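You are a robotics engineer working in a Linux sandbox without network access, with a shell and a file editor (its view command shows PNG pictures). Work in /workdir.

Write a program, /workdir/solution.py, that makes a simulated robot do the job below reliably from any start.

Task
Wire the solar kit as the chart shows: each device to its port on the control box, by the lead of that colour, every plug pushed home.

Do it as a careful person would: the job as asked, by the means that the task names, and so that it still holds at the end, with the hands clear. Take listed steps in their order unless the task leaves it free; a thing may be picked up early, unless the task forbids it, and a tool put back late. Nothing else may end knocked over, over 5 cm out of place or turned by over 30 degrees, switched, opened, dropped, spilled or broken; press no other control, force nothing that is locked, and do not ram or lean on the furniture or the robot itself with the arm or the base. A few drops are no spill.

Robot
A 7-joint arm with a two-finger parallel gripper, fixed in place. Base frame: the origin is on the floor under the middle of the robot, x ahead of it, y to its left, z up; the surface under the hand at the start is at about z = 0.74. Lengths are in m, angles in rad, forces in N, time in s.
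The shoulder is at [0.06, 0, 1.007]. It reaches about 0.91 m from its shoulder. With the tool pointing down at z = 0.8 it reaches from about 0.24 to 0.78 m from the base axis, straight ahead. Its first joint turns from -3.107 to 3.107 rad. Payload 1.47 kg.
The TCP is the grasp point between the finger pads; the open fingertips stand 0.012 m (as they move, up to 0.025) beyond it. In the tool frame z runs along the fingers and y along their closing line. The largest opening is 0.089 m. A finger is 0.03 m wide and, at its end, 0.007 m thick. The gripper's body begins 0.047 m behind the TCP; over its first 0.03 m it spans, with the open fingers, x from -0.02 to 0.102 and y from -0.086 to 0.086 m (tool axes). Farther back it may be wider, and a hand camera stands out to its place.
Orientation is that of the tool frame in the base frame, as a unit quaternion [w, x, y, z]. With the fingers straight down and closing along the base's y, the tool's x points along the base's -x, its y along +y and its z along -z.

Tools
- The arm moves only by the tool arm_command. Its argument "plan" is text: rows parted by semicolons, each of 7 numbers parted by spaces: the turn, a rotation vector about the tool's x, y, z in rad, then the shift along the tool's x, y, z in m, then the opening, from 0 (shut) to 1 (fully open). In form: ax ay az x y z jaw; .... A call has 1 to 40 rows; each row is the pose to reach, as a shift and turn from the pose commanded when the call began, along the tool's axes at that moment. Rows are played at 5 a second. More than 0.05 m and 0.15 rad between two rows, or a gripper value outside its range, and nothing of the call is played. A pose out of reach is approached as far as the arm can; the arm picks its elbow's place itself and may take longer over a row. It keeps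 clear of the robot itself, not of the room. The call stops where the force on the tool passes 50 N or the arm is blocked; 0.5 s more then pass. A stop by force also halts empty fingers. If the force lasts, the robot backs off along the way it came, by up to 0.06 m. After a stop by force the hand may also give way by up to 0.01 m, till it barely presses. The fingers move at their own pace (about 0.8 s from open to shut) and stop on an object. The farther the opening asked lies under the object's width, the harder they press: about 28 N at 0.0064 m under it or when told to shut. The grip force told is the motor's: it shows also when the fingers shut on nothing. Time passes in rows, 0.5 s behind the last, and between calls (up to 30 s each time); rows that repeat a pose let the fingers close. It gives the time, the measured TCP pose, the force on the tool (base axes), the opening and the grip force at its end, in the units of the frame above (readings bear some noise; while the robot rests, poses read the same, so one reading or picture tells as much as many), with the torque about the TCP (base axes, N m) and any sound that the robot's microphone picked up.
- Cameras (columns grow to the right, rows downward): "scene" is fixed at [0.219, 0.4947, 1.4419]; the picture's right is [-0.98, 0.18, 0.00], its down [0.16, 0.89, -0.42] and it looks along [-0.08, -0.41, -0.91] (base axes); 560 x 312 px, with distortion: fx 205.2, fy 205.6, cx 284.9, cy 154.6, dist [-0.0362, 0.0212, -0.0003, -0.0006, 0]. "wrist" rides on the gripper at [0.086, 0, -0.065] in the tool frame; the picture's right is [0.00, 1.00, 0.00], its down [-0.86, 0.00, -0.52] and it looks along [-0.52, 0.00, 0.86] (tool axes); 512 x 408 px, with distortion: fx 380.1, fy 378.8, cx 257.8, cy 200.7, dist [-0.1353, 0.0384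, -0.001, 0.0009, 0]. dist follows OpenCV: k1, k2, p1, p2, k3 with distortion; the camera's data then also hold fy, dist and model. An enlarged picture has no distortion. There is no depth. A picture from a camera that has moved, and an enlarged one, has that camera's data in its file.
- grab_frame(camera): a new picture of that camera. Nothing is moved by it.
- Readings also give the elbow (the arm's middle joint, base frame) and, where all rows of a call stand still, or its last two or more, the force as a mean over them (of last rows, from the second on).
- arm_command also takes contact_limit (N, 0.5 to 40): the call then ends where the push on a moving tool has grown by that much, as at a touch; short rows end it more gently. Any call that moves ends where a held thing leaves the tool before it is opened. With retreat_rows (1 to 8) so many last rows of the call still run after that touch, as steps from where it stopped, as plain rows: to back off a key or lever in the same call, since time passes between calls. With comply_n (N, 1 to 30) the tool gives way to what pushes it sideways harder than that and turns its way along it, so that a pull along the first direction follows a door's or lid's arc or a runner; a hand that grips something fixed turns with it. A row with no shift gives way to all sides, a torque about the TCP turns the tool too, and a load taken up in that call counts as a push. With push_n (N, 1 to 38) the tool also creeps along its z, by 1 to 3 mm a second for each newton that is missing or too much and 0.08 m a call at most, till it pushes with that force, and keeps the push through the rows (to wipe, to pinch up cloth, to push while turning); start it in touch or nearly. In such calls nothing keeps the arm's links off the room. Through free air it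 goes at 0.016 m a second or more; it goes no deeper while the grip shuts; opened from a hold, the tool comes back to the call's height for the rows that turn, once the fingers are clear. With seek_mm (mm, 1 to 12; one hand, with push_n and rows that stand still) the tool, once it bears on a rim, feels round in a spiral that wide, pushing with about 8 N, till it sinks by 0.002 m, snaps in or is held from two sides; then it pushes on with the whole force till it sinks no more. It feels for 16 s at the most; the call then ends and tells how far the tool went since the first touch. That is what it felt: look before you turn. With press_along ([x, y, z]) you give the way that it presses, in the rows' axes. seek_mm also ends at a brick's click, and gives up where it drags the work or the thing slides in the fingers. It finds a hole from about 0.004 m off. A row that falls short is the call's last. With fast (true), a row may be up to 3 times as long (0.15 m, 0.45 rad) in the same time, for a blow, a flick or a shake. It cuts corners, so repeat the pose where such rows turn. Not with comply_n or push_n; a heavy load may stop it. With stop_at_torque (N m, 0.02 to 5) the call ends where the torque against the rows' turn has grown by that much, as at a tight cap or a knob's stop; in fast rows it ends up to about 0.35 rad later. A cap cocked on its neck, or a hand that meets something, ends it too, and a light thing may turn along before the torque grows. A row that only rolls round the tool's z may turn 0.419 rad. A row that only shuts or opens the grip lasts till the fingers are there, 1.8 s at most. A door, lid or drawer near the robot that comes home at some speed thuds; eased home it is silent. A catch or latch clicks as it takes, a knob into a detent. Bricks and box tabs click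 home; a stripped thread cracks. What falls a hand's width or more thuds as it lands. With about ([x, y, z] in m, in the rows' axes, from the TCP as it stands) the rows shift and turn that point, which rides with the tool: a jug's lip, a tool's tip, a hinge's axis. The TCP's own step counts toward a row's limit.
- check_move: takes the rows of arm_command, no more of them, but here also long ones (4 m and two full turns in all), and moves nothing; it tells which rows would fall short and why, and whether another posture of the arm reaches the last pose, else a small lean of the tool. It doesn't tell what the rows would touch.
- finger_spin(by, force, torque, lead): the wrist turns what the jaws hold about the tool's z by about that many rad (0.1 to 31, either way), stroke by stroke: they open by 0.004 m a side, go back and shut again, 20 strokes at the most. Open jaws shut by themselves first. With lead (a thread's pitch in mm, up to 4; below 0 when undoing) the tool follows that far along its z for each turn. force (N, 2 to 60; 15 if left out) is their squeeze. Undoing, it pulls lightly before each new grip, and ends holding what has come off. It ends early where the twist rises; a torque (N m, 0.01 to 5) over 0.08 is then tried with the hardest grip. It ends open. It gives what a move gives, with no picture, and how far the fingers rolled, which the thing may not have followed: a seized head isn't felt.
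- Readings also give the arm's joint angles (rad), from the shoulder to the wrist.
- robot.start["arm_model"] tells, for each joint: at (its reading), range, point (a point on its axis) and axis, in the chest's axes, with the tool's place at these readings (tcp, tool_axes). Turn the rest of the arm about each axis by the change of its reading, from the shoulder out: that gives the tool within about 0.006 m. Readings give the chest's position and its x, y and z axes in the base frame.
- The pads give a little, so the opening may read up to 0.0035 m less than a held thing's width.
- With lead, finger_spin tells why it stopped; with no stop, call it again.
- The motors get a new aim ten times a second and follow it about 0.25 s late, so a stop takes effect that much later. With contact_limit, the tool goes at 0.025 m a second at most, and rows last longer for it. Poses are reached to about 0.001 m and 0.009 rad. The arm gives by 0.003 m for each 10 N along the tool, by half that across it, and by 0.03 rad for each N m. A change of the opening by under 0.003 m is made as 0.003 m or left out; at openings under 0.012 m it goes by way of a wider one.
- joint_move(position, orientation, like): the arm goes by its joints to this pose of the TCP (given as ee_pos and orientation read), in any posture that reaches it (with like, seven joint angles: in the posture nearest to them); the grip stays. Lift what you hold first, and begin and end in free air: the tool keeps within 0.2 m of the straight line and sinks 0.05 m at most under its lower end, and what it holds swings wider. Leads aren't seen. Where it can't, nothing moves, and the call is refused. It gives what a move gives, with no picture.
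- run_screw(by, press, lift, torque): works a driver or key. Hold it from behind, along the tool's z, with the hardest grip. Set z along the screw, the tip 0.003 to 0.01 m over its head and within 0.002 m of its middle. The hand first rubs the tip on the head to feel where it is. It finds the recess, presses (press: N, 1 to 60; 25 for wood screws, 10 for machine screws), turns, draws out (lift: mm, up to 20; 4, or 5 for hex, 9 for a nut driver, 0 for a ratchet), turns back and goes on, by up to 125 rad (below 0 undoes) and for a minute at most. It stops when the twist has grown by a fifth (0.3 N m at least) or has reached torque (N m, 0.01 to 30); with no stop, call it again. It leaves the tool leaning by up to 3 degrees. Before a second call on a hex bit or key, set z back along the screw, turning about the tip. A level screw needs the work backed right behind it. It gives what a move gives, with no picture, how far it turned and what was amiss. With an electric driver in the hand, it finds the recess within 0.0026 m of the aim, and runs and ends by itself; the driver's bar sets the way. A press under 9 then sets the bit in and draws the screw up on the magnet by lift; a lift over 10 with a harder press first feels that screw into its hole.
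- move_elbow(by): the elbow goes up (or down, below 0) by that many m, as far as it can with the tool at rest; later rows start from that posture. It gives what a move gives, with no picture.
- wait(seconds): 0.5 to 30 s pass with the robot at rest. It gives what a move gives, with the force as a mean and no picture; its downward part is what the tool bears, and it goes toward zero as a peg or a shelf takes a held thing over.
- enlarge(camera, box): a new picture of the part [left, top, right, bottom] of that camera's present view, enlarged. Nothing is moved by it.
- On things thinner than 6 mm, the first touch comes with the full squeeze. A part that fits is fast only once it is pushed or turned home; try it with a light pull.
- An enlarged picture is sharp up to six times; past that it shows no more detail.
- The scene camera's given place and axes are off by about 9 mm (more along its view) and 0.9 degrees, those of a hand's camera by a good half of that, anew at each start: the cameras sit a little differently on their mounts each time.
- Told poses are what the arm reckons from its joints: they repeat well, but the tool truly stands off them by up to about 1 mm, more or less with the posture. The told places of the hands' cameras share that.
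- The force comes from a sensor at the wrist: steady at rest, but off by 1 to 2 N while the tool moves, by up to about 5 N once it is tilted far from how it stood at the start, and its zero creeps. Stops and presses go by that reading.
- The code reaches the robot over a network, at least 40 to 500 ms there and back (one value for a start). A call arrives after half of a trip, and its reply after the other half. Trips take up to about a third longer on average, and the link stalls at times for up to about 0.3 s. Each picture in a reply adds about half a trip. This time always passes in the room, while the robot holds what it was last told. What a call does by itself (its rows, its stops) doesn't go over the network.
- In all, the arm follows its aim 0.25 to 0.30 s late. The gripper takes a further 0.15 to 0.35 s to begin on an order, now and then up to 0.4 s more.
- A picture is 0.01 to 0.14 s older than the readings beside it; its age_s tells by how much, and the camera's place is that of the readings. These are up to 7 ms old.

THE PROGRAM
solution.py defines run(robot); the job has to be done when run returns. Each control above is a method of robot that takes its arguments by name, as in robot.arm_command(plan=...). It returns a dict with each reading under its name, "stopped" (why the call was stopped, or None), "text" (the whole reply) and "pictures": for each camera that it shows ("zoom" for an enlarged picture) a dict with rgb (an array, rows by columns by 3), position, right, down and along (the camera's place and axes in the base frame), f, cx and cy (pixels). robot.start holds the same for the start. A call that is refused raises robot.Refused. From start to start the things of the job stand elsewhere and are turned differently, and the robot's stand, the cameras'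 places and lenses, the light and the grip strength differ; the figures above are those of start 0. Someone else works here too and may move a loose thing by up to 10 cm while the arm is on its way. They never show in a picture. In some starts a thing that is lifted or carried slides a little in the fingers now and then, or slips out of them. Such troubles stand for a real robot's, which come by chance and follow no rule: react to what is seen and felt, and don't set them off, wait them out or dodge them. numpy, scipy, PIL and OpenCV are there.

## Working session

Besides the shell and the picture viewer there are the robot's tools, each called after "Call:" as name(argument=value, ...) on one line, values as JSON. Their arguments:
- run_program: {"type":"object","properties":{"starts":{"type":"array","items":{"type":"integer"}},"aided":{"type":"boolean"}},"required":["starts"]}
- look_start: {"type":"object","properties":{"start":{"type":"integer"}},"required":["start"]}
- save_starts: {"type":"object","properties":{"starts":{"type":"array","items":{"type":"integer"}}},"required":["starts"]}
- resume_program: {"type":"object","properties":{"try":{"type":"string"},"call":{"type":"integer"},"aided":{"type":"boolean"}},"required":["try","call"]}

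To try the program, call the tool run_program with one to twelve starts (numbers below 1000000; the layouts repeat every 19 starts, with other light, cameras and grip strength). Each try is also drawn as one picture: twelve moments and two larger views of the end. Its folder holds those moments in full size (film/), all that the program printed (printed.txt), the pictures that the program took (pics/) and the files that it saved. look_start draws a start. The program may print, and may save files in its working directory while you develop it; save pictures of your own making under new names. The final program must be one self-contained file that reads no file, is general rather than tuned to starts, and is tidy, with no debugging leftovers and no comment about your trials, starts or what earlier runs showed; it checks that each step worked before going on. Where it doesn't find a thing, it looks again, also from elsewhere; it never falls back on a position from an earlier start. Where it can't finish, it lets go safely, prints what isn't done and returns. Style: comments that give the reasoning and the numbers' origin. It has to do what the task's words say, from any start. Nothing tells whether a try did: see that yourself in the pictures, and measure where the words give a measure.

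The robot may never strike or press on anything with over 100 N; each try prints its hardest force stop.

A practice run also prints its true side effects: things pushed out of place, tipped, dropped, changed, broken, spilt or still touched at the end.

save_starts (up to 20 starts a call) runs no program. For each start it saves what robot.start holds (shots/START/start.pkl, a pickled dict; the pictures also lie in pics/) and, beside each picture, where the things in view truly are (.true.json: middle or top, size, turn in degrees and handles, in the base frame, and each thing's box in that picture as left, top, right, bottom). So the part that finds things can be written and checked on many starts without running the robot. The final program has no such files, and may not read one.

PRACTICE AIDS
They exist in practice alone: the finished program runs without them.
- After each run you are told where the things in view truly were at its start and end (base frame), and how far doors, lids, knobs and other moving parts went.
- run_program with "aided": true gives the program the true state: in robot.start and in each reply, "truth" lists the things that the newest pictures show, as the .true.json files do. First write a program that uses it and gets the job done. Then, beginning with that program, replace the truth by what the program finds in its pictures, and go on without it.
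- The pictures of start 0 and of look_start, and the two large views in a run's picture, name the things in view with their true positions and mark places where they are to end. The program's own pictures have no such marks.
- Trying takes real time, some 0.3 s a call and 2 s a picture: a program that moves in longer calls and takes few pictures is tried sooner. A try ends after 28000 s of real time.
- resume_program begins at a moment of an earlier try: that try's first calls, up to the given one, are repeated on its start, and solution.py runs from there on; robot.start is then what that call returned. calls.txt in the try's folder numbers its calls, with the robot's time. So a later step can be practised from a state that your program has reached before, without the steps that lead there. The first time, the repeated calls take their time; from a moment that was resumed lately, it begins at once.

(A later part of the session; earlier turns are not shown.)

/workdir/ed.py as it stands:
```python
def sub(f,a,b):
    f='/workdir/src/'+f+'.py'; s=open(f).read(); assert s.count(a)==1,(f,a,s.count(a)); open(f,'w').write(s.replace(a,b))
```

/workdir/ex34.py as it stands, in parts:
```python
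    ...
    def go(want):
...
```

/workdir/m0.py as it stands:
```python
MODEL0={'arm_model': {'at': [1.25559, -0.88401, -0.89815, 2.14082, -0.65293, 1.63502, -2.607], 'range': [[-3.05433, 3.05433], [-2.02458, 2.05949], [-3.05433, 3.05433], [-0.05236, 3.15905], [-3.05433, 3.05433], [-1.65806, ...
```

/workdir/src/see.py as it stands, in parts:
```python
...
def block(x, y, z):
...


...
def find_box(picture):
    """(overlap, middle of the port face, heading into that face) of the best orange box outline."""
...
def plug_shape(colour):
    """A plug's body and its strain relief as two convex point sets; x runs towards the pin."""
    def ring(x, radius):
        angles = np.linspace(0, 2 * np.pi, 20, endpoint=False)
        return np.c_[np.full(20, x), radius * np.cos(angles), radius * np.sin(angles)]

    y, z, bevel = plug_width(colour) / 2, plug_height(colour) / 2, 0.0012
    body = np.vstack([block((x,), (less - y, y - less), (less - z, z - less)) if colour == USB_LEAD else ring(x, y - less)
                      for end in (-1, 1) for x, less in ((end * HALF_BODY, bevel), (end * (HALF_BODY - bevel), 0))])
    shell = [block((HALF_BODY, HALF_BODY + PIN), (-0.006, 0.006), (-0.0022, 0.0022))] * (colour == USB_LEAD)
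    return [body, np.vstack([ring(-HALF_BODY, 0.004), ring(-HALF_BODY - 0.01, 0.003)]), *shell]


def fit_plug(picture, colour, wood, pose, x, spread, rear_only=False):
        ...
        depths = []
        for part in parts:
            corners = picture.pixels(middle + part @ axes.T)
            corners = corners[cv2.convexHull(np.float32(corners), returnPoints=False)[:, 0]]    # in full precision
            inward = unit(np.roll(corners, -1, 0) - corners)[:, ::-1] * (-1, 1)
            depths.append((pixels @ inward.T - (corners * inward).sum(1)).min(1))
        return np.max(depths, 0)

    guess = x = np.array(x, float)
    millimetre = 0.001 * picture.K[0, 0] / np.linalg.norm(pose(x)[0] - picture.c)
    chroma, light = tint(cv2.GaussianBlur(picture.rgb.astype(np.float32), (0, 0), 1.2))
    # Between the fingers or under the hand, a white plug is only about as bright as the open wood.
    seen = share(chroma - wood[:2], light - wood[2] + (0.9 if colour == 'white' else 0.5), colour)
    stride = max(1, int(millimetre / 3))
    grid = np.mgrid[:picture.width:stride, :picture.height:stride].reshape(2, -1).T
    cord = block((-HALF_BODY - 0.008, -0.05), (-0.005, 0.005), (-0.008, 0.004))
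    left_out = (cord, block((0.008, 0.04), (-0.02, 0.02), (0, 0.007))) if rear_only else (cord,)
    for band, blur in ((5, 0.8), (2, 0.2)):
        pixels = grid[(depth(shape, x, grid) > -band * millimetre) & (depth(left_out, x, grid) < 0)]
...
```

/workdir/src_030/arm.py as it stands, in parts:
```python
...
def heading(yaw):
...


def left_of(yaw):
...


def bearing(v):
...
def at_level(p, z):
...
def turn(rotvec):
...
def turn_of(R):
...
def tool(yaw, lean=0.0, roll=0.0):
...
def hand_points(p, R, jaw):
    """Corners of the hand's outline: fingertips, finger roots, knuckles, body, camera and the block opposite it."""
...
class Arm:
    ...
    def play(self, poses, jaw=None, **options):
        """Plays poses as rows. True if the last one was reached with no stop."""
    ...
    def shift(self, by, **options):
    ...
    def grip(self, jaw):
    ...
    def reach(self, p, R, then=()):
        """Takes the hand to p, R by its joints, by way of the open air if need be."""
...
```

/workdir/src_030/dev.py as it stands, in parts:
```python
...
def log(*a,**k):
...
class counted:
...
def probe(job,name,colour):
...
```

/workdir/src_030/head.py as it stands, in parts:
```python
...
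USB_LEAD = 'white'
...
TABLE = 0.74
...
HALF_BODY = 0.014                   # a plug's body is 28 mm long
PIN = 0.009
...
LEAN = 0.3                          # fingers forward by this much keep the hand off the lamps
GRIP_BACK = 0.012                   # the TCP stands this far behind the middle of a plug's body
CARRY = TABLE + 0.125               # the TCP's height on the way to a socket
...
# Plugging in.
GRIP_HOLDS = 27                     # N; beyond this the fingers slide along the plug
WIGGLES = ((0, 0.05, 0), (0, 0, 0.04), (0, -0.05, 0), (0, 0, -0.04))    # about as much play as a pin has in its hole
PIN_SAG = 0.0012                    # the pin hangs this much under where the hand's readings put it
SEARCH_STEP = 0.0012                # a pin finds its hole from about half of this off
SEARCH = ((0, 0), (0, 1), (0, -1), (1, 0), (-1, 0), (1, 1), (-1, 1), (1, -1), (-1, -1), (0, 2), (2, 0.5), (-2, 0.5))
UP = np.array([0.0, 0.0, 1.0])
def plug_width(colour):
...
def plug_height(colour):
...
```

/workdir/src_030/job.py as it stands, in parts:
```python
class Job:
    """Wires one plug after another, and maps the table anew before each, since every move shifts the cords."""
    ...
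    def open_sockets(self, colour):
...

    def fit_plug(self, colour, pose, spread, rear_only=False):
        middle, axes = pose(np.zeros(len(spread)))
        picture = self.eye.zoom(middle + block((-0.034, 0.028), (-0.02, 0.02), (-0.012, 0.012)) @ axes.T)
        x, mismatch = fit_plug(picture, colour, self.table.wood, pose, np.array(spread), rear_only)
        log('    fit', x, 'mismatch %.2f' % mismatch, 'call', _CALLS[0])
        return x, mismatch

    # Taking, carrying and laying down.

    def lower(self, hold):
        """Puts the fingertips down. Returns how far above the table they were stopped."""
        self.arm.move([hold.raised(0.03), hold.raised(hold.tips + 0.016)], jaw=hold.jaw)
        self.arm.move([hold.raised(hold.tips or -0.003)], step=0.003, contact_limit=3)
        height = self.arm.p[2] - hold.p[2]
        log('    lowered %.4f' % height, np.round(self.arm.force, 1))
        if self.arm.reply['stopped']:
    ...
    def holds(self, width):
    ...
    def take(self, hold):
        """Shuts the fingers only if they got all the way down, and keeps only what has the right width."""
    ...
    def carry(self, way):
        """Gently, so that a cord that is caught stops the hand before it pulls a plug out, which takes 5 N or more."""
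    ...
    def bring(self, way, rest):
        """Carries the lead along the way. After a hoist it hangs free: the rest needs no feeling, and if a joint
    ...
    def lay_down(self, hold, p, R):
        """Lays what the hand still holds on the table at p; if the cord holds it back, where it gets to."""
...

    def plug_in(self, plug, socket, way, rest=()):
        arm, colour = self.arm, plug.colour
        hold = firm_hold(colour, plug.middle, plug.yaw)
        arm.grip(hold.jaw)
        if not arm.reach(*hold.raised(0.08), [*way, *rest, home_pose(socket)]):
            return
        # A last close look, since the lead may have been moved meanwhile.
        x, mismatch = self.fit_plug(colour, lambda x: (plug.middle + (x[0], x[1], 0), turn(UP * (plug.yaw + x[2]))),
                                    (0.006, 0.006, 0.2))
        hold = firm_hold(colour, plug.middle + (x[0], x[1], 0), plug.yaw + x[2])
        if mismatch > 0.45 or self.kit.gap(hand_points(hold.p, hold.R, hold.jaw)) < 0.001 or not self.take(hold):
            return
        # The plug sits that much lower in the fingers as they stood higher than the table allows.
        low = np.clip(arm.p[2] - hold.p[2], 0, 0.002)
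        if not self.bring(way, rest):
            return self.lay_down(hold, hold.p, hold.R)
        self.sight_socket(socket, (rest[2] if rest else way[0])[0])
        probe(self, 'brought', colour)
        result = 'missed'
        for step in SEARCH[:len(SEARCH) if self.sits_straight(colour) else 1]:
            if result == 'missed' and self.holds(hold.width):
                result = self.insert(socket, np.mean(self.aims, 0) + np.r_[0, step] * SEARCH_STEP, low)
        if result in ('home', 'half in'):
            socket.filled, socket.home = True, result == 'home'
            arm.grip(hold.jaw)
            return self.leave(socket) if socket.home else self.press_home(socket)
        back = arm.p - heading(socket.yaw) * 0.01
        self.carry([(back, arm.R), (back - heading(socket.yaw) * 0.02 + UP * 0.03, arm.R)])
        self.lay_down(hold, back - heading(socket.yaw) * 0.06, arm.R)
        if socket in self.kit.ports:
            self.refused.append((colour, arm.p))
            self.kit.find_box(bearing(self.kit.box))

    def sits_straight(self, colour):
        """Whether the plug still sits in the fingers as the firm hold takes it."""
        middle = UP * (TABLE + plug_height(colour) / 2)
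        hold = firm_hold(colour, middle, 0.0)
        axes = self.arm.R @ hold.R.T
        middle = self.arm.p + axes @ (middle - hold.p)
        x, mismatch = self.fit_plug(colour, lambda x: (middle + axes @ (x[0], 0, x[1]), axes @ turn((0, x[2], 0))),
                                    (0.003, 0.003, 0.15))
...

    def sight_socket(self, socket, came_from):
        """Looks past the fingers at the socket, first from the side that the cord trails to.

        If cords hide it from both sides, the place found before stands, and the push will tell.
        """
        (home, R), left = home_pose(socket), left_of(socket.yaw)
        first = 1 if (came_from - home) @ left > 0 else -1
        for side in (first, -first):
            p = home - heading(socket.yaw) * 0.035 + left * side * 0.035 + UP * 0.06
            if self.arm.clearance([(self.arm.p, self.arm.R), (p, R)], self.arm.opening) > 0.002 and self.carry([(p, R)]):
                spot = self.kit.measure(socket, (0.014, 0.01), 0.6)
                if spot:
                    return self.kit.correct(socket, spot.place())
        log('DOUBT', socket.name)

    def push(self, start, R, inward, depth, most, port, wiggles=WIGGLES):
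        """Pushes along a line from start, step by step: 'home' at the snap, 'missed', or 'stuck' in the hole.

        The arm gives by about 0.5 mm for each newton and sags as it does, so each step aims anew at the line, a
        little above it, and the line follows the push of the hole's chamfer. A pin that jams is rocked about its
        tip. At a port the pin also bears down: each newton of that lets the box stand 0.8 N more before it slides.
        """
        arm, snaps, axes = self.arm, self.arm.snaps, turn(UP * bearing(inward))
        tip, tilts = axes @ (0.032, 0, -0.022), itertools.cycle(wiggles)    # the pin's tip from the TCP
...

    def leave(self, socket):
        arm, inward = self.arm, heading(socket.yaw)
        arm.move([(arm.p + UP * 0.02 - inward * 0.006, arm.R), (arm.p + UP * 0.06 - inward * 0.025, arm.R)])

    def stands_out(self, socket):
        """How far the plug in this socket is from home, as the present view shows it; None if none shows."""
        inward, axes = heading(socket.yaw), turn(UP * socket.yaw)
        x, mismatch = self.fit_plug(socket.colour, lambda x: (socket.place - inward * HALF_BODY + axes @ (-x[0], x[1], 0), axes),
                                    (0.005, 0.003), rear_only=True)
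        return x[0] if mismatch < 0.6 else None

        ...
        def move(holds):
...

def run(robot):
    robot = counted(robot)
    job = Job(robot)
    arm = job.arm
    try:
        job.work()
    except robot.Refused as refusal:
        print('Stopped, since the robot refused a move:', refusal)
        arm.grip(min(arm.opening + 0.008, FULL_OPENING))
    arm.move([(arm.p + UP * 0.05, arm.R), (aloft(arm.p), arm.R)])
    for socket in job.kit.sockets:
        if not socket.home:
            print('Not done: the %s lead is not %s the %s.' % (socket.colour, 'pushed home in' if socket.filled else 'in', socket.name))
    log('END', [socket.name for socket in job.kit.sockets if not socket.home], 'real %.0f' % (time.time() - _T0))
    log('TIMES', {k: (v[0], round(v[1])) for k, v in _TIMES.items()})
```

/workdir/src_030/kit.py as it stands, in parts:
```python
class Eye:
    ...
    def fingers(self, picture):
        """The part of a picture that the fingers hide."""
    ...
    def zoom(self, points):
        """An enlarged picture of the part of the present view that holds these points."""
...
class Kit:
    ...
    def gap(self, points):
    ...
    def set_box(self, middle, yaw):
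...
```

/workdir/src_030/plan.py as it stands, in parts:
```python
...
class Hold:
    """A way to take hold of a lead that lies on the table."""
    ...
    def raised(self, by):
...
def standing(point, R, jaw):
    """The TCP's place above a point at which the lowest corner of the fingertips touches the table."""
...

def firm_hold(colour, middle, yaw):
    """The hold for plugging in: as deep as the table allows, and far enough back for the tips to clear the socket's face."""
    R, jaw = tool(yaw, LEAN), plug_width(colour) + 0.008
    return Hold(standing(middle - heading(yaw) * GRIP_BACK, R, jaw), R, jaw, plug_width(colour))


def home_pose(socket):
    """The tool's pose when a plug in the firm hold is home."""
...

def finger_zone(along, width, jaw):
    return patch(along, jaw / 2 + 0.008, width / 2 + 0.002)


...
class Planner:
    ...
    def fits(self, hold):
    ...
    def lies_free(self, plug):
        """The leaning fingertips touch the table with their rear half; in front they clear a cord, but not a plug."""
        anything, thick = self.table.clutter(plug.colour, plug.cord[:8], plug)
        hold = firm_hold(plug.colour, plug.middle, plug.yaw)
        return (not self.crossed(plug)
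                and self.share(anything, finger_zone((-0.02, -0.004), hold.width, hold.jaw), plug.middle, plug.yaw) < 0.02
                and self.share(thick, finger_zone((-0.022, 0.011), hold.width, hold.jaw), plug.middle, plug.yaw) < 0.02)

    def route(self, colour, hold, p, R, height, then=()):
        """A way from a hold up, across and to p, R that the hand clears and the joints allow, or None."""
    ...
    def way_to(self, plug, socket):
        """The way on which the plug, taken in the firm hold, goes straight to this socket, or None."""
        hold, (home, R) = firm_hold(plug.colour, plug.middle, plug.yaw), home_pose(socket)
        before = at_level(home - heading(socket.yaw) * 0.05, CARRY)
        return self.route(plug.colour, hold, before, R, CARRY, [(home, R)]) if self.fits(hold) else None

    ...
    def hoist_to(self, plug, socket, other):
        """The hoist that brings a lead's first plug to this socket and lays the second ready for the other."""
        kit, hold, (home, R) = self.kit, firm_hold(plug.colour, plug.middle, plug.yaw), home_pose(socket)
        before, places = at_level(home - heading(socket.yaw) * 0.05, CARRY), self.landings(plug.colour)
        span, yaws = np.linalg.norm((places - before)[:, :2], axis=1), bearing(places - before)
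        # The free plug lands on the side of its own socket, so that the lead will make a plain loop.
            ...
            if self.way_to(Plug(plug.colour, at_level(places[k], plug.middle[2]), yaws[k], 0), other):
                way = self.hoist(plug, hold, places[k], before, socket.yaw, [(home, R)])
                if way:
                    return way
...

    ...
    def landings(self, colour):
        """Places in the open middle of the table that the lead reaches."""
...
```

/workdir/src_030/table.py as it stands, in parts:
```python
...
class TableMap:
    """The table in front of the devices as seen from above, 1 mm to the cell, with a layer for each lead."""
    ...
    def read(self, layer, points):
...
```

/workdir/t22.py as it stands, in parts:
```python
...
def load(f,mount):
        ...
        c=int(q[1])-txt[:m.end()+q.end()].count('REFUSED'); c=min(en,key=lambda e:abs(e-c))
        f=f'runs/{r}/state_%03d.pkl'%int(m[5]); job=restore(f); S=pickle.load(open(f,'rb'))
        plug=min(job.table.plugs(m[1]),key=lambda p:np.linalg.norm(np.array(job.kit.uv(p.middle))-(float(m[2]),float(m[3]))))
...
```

```bash
cd /workdir && python3 - <<'E'
from ed import sub
sub('see','plug_height(colour) / 2, 0.0012','plug_height(colour) / 2, 0.0009')
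sub('head','''GRIP_HOLDS = 27                     # N; beyond this the fingers slide along the plug
''','''PROBING = 13                        # N; takes even a stiff pin 1.5 mm into its hole, and doesn't move the box
BOX_HOLDS = 27                      # N; beyond this the box slides, even while the pin bears down on it
HARDEST_PUSH = 36                   # N; the task's push fits take 35 N at most
''')
sub('plan','''def firm_hold(colour, middle, yaw):
    """The hold for plugging in: as deep as the table allows, and far enough back for the tips to clear the socket's face."""
    R, jaw = tool(yaw, LEAN), plug_width(colour) + 0.008
    return Hold(standing(middle - heading(yaw) * GRIP_BACK, R, jaw), R, jaw, plug_width(colour))
''','''def tipped(point, middle, yaw, pitch):
    """Where a point goes that rides with a lying plug when its cord lifts the tail, and the turn that this is."""
    nose, tilt = at_level(middle + heading(yaw) * HALF_BODY, TABLE), turn(left_of(yaw) * pitch)
    return nose + tilt @ (point - nose), tilt


def firm_hold(colour, middle, yaw, pitch=0.0):
    """The hold for plugging in: as deep as the table allows, and far enough back for the tips to clear the socket's face."""
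    R, jaw = tool(yaw, LEAN), plug_width(colour) + 0.008
    p, tilt = tipped(standing(middle - heading(yaw) * GRIP_BACK, R, jaw), middle, yaw, pitch)
    down = standing(p, tilt @ R, jaw)
    return Hold(down, tilt @ R, jaw, plug_width(colour), p[2] - down[2] if pitch else 0.0)
''')
sub('plan','''def finger_zone(''','''def waiting_pose(socket):
    """The tool's pose from which it goes down to a socket, clear of the plugs beside it."""
    home, R = home_pose(socket)
    return at_level(home - heading(socket.yaw) * 0.05, CARRY), R


def finger_zone(''')
sub('plan','''        hold, (home, R) = firm_hold(plug.colour, plug.middle, plug.yaw), home_pose(socket)
        before = at_level(home - heading(socket.yaw) * 0.05, CARRY)
        return self.route(plug.colour, hold, before, R, CARRY, [(home, R)]) if self.fits(hold) else None''',
'''        hold = firm_hold(plug.colour, plug.middle, plug.yaw)
        return self.route(plug.colour, hold, *waiting_pose(socket), CARRY, [home_pose(socket)]) if self.fits(hold) else None''')
sub('plan','''        kit, hold, (home, R) = self.kit, firm_hold(plug.colour, plug.middle, plug.yaw), home_pose(socket)
        before, places = at_level(home - heading(socket.yaw) * 0.05, CARRY), self.landings(plug.colour)''',
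'''        kit, hold = self.kit, firm_hold(plug.colour, plug.middle, plug.yaw)
        before, places = waiting_pose(socket)[0], self.landings(plug.colour)''')
sub('plan','before, socket.yaw, [(home, R)])','before, socket.yaw, [home_pose(socket)])')
s=open('src/job.py').read()
a=s.index('    def fit_plug(self'); b=s.index('    # Taking, carrying')
s=s[:a]+'''    def close_up(self, middle, yaw):
        return self.eye.zoom(middle + block((-0.034, 0.028), (-0.02, 0.02), (-0.012, 0.012)) @ turn(UP * yaw).T)

    def last_look(self, plug):
        """The firm hold as a close picture gives it, since the lead may have been moved meanwhile. None if it is gone."""
        colour, picture = plug.colour, self.close_up(plug.middle, plug.yaw)

        def lying(x):
            return plug.middle + (x[0], x[1], 0), plug.yaw + x[2], x[3]

        def pose(x):
            middle, tilt = tipped(lying(x)[0], *lying(x))
            return middle, tilt @ turn(UP * lying(x)[1])

        # A raised tail shortens the outline. So does the shade on a USB plug's rear, by as much as 0.35 rad would.
        x, mismatch = fit_plug(picture, colour, self.table.wood, pose, (0, 0, 0, 0.3), (0.006, 0.006, 0.2, 0.12))
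        log('    pitch %.2f' % x[3])
        if x[3] < (0.42 if colour == USB_LEAD else 0.08):
            x, mismatch = fit_plug(picture, colour, self.table.wood, lambda x: pose((*x, 0)), (0, 0, 0), (0.006, 0.006, 0.2))
            x = (*x, 0)
        log('    fit', np.array(x), 'mismatch %.2f' % mismatch, 'call', _CALLS[0])
        return firm_hold(colour, *lying(x)) if mismatch < 0.55 else None

'''+s[b:]
a=s.index('    def plug_in(self'); b=s.index('    def sight_socket(')
s=s[:a]+'''    def plug_in(self, plug, socket, way, rest=()):
        arm, hold = self.arm, firm_hold(plug.colour, plug.middle, plug.yaw)
        arm.grip(hold.jaw)
        if not arm.reach(*hold.raised(0.08), [*way, *rest, home_pose(socket)]):
            return
        hold = self.last_look(plug)
        if not hold or self.kit.gap(hand_points(*hold.raised(hold.tips), hold.jaw)) < 0.001 or not self.take(hold):
            return
        # The plug sits that much lower in the fingers as they stood higher than they should.
        low = np.clip(arm.p[2] - hold.p[2] - hold.tips, 0, 0.002)
        if not self.bring(way, rest):
            return self.lay_down(hold, hold.p, hold.R)
        result = self.try_socket(socket, (rest[2] if rest else way[0])[0], low)
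        if result == 'too stiff':
            # The devices stand firm against any push, so this plug goes there, and the other to the box.
            self.back_off(socket)
            device = self.open_sockets(plug.colour)[-1]
            if arm.reach(*waiting_pose(device), [home_pose(device)]):
                socket, result = device, self.try_socket(device, socket.place, low)
        if result in ('home', 'half in'):
            socket.filled, socket.home = True, result == 'home'
            arm.grip(hold.jaw)
            return self.leave(socket) if socket.home else self.press_home(socket)
        self.put_aside(socket)

    def try_socket(self, socket, came_from, low):
        self.sight_socket(socket, came_from)
        probe(self, 'brought', socket.colour)
        result = 'missed'
        for step in SEARCH:
            if result == 'missed' and self.holds(plug_width(socket.colour)):
                result = self.insert(socket, np.mean(self.aims, 0) + np.r_[0, step] * SEARCH_STEP, low)
        return result

    def back_off(self, socket):
        arm, inward = self.arm, heading(socket.yaw)
        self.carry([(arm.p - inward * 0.01, arm.R), (arm.p - inward * 0.03 + UP * 0.04, arm.R)])

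    def put_aside(self, socket):
        """Lays the plug in the hand down before a socket that did not take it."""
        self.back_off(socket)
        hold = firm_hold(socket.colour, socket.place - heading(socket.yaw) * 0.1, socket.yaw)
        self.lay_down(hold, hold.p, hold.R)
        if socket in self.kit.ports:
            self.kit.find_box(bearing(self.kit.box))

'''+s[b:]
a=s.index('    def push(self'); b=s.index('    def leave(self')
s=s[:a]+'''    def push(self, socket, start, R, most, travel=None):
        """Pushes along a line from start, step by step: 'home' at the snap, 'missed', or 'stuck' in the hole.

        With `travel`, the pin is known to be in the hole, and to be home within that distance.
        The arm gives by about 0.5 mm for each newton and sags by a third of that, so each step aims anew at the line.
        At first the line follows the push of the hole's chamfer; under load it is kept, or the plug would fold in
        the fingers. A pin that jams is rocked about its tip. At a port the pin also bears down: each newton of that
        lets the box stand 0.8 N more before it slides.
        """
        arm, snaps, axes, inward = self.arm, self.arm.snaps, turn(UP * socket.yaw), heading(socket.yaw)
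        tip, tilts = axes @ (0.032, 0, -0.022), itertools.cycle(WIGGLES)    # the pin's tip from the TCP
        port, touch, before, tilt, stalls = socket in self.kit.ports, None, -1.0, np.eye(3), 0
        arm.play([(start, R)] * 2)
        zero = arm.force
        for _ in range(45):
            force = arm.force - zero
            push, gone = -force @ inward, (arm.p + arm.R @ R.T @ tip - tip - start) @ inward
            log('      ', np.round((arm.p + arm.R @ R.T @ tip - tip - start) @ axes * 1e3, 1), np.round(force @ axes, 1), np.round(turn_of(tilt) @ axes, 2)[1:])
            if touch is None and push > 2:
                touch, start = gone, start + UP * 0.0004
            inside = bool(travel) or touch is not None and gone - touch > 0.0015
            limit, loaded = most if inside else PROBING, inside and push > PROBING
            across = force + push * inward - UP * np.clip(push - 10, 0, 12) * (port and inside)
            stalls = stalls + 1 if push > limit - 2.5 else 0
            # If the hand gets well past the pin's length, the box is sliding, or the plug in the fingers.
            if (arm.snaps > snaps or stalls > (6 if inside else 3) or np.linalg.norm(across) > 15
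                    or gone > (travel or (PIN + 0.01 if touch is None else touch + PIN + 0.004))):
                break
            if touch is not None and (port or not loaded):
                start = start + np.clip(across * 0.00015, -0.0005, 0.0005)
            if push > 7 and gone - before < 0.0006:
                tilt = turn(axes @ next(tilts))
            before, step = gone, np.clip((limit - push) * 0.0004, -0.001, 0.0018)
            aim = start + inward * (gone + step) + UP * step / 3 * (loaded and not port)
            arm.play([(aim + tip - tilt @ tip, tilt @ R)] * 2)
        # The push is taken off, so that the hand doesn't jump when it lets go.
        arm.shift(inward * min((arm.force - zero) @ inward, 0) * 0.0004)
        return 'home' if arm.snaps > snaps else 'stuck' if inside else 'missed'

    def draw_out(self, socket, start, R):
        """Draws the pin back to `start`. False if it doesn't come."""
        arm, inward = self.arm, heading(socket.yaw)
        zero = arm.force
        for _ in range(10):
            gone, pull = (arm.p - start) @ inward, (arm.force - zero) @ inward
            if gone < 0.002 and pull < 6:
                return True
            if pull > BOX_HOLDS:
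                break
            arm.play([(start + inward * (gone - 0.003), R)] * 2)
        arm.shift(inward * (arm.force - zero) @ inward * 0.0004)
        return False

    def insert(self, socket, aim, low):
        """One try at a socket: 'home' or 'half in', or, with the pin drawn back again, 'missed' or 'too stiff'."""
        arm, (home, R), inward, axes = self.arm, home_pose(socket), heading(socket.yaw), turn(UP * socket.yaw)
        home, choice = home + UP * low, socket in self.kit.ports and len(self.open_sockets(socket.colour)) == 2
        start = home + axes @ aim - inward * (PIN + 0.006)
        if np.linalg.norm(arm.p - start) > 0.02:
            # From above, between the plugs beside it.
            before = start - inward * 0.003
            if not arm.move([(before + UP * 0.03, R), (before, R)], contact_limit=6):
                return 'missed'
        arm.move([(start, R)])
        result = self.push(socket, start, R, BOX_HOLDS if choice else HARDEST_PUSH)
        log('    insert', result, 'end', np.round((arm.p - home) @ axes * 1e3, 1), 'aim', aim, 'call', _CALLS[0])
        probe(self, 'pushed', socket.colour)
        if result == 'home':
            self.aims.append(np.clip((arm.p - home) @ axes, -0.003, 0.003) * (0, 1, 1))
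            return 'home'
        if result == 'stuck' and not choice or not self.draw_out(socket, start, R):
            return 'half in'
        return 'missed' if result == 'missed' else 'too stiff'

    def press_home(self, socket):
        """Takes the plug by its strain relief and pushes on its shoulders, where the fingers can't slip."""
        arm, (home, R), inward = self.arm, home_pose(socket), heading(socket.yaw)
        # The fingers' front corners, 24 mm ahead of the shoulders in the firm hold, get behind them. A plug that is
        # half in droops by up to 9 mm there, so they go that low, and lift it by half of it.
        start = home + turn(UP * socket.yaw) @ np.mean(self.aims, 0) - inward * (0.022 + PIN) - UP * 0.011
        arm.grip(plug_width(socket.colour) + 0.008)
        probe(self, 'loose', socket.colour)
        if ((np.linalg.norm(arm.p - home) < 0.02 or arm.reach(start + UP * 0.07, R, [(start, R), (home, R)]))
                and arm.move([(start + UP * 0.008, R), (start, R)], step=0.006, contact_limit=8)):
            log('    at', (arm.p - start) * 1e3, arm.force)
            arm.grip(0)
            log('    at', (arm.p - start) * 1e3, arm.force)
            probe(self, 'gripped', socket.colour)
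            result = self.push(socket, start + UP * 0.004, R, HARDEST_PUSH, PIN + 0.008)
            log('    insert pressed-' + result, 'opening %.4f' % arm.opening, 'call', _CALLS[0])
            socket.home = result == 'home'
            arm.grip(plug_width(socket.colour) + 0.008)
        self.leave(socket)

'''+s[b:]
s=s.replace('''        x, mismatch = self.fit_plug(socket.colour, lambda x: (socket.place - inward * HALF_BODY + axes @ (-x[0], x[1], 0), axes),
                                    (0.005, 0.003), rear_only=True)
''','''        middle = socket.place - inward * HALF_BODY
        x, mismatch = fit_plug(self.close_up(middle, socket.yaw), socket.colour, self.table.wood,
                               lambda x: (middle + axes @ (-x[0], x[1], 0), axes), (0, 0), (0.005, 0.003), rear_only=True)
''')
open('src/job.py','w').write(s)
sub('see',"    guess = x = np.array(x, float)\n","    guess = x = np.array(x, float)\n    spread = np.array(spread)\n")
E
cat > ex35.py <<'E'
def restored(robot,f):
    robot.start.update(MODEL0); robot=counted(robot); S=pickle.load(open(f,'rb'))
    robot.start.setdefault('pictures',{})
    if 'wrist' not in robot.start['pictures']: robot.start['pictures']['wrist']=robot.grab_frame(camera='wrist')['pictures']['wrist']
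    job=Job(robot); k=job.kit; k.origin,k.yaw=S['origin'],S['yaw']; k.set_box(S['box'],S['box_yaw']); job.arm.gap=k.gap; job.eye.mount=S['mount']; k.row_known=True
    for s,(p,y,f) in zip(k.sockets,S['sockets']): s.place,s.yaw,s.filled,s.home=p,y,f,f
    job.table=TableMap(k.origin,k.yaw,k.is_open); job.table.wood=S['wood']
    return job
E
python3 - <<'E'
import pickle,base64
S=pickle.load(open('/workdir/runs/030_start29/state_067.pkl','rb')); S['layers']={}
open('/workdir/ex36.py','w').write(open('/workdir/ex35.py').read().replace("pickle.load(open(f,'rb'))","pickle.loads(f)")+"STATE=%r\n"%pickle.dumps(S)+'''
def run(robot):
    global HARDEST_PUSH
    job=restored(robot,STATE); arm=job.arm; arm.jaw=0; s=job.kit.devices[2]; start,R=arm.p.copy(),home_pose(s)[1]
    s.place=s.place+at_level(start+heading(s.yaw)*(PIN+0.006)-home_pose(s)[0],0)
    r=job.push(s,start,R,17); log('insert',r); probe(job,'pushed','blue'); s.filled=True
    arm.grip(0.021); job.press_home(s)
    L=open('log.txt').read().split('insert',1)[1]; print(' '.join(L.split()))
''')
E
sh build.sh src/plan.py src/job.py m0.py ex36.py
```

```text
(no output)
```

Call:
resume_program(try="030_start29", call=80, aided=true)

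```text
start 29: the program ran to its end; ended at 223 s after 47 calls; force stops 0; side effects: none; picture: runs/037_start29/film.png
truly, at the start (base frame, m): yellow lead middle [0.522, 0.161, 0.742]; yellow plug middle [0.49, 0.025, 0.746], turned 176.0 degrees; yellow plug middle [0.535, 0.022, 0.746], turned 176.0 degrees; red lead middle [0.306, -0.187, 0.742]; red plug middle [0.297, -0.048, 0.746], turned -6.0 degrees; red plug middle [0.342, -0.052, 0.746], turned -6.0 degrees; blue lead middle [0.363, 0.224, 0.742]; blue plug middle [0.325, 0.089, 0.746], turned 174.0 degrees; blue plug middle [0.37, 0.084, 0.746], turned 174.0 degrees; green lead middle [0.518, 0.251, 0.743]; green plug middle [0.479, 0.126, 0.746], turned 156.0 degrees; green plug middle [0.52, 0.108, 0.746], turned 156.0 degrees; white lead middle [0.482, -0.229, 0.742]; white plug middle [0.417, -0.11, 0.745], turned 26.0 degrees; white plug middle [0.457, -0.09, 0.745], turned 26.0 degrees
truly, at the end (base frame, m): yellow lead middle [0.522, 0.161, 0.742]; yellow plug middle [0.491, 0.025, 0.747], turned 176.0 degrees; yellow plug middle [0.535, 0.022, 0.746], turned 176.0 degrees; red lead middle [0.306, -0.187, 0.742]; red plug middle [0.297, -0.048, 0.746], turned -6.0 degrees; red plug middle [0.342, -0.052, 0.746], turned -6.0 degrees; blue lead middle [0.46, -0.012, 0.77]; blue plug middle [0.558, 0.086, 0.776], turned -93.0 degrees; blue plug middle [0.538, -0.09, 0.777], turned 89.0 degrees; white lead middle [0.482, -0.229, 0.742]; white plug middle [0.417, -0.11, 0.745], turned 26.0 degrees; white plug middle [0.457, -0.09, 0.745], turned 26.0 degrees; control box middle [0.628, 0.083, 0.793], turned -93.0 degrees; wiring chart middle [0.81, 0.03,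 0.891], turned -88.0 degrees
stuck PROBE pushed [-0.8 0.2 -0.7] yaw -1 tilt 85 z [0.767, 0.788] PROBE loose [-0.8 0.3 -0.7] yaw -1 tilt 85 z [0.767, 0.788] at [ 2.4 -2.1844 3.2838] [ 0.3 -0.4 -0.2] at [ 2.4 -1.7844 3.3838] [ 0. 0.5 -0.2] PROBE gripped [23.4 1.7 9.2] yaw 2 tilt 85 z [0.767, 0.788] [ 2.3 -0.4 0.5] [0. 0. 0.] [0. 0.] [ 2. -0.8 -0.1] [-4.7 0.2 1.7] [0. 0.] [ 1.9 -0.4 -1.1] [-7.7 -1.4 1.9] [0. 0.] [ 1.3 0.4 -1.3] [-14. -1.4 2.6] [0.05 0. ] [ 2. 0.4 -0.8] [-13. -0.8 -0.7] [0. 0.04] [ 1.9 0.4 -0.6] [-17.2 -0.6 -0.5] [0. 0.04] [2.8 0.7 0. ] [-18.2 0.5 -1.2] [-0.05 0. ] [2.9 0.5 0.2] [-23.2 0.5 0.6] [-0.05 0. ] [2.6 0.2 0.4] [-25.9 1.2 1.9] [ 0. -0.04] [ 2.5 -0.4 0.6] [-31.4 0.7 4.5] [0.05 0. ] [ 3.7 -0.3 -0.7] [-33.3 -0.2 3. ] [0. 0.04] [ 3.7 -0.2 -0.6] [-31.2 -0.5 0.1] [0. 0.04] [ 4.6 -0.6 -0. ] [-33.8 -0.8 -1.1] [-0.05 0. ] [ 4.7 -0.6 -0. ] [-37.2 -1.9 0.8] [-0.05 0. ] [ 4.4 -0.5 -0.1] [-33.8 -2.2 -0.4] [ 0. -0.04] [ 4.2 0.2 -0.4] [-35.5 -3. -1.2] [0.05 0. ] [5. 0.7 0.1] [-33.7 -1. -2.6] [0. 0.04] [5.1 0.6 0. ] [-36.6 -0.2 -1.1] [0. 0.04] [ 6.3 0.3 -0.6] [-33.7 -0.4 -3.9] [-0.05 0. ] insert pressed-stuck opening 0.0076 call 45
```

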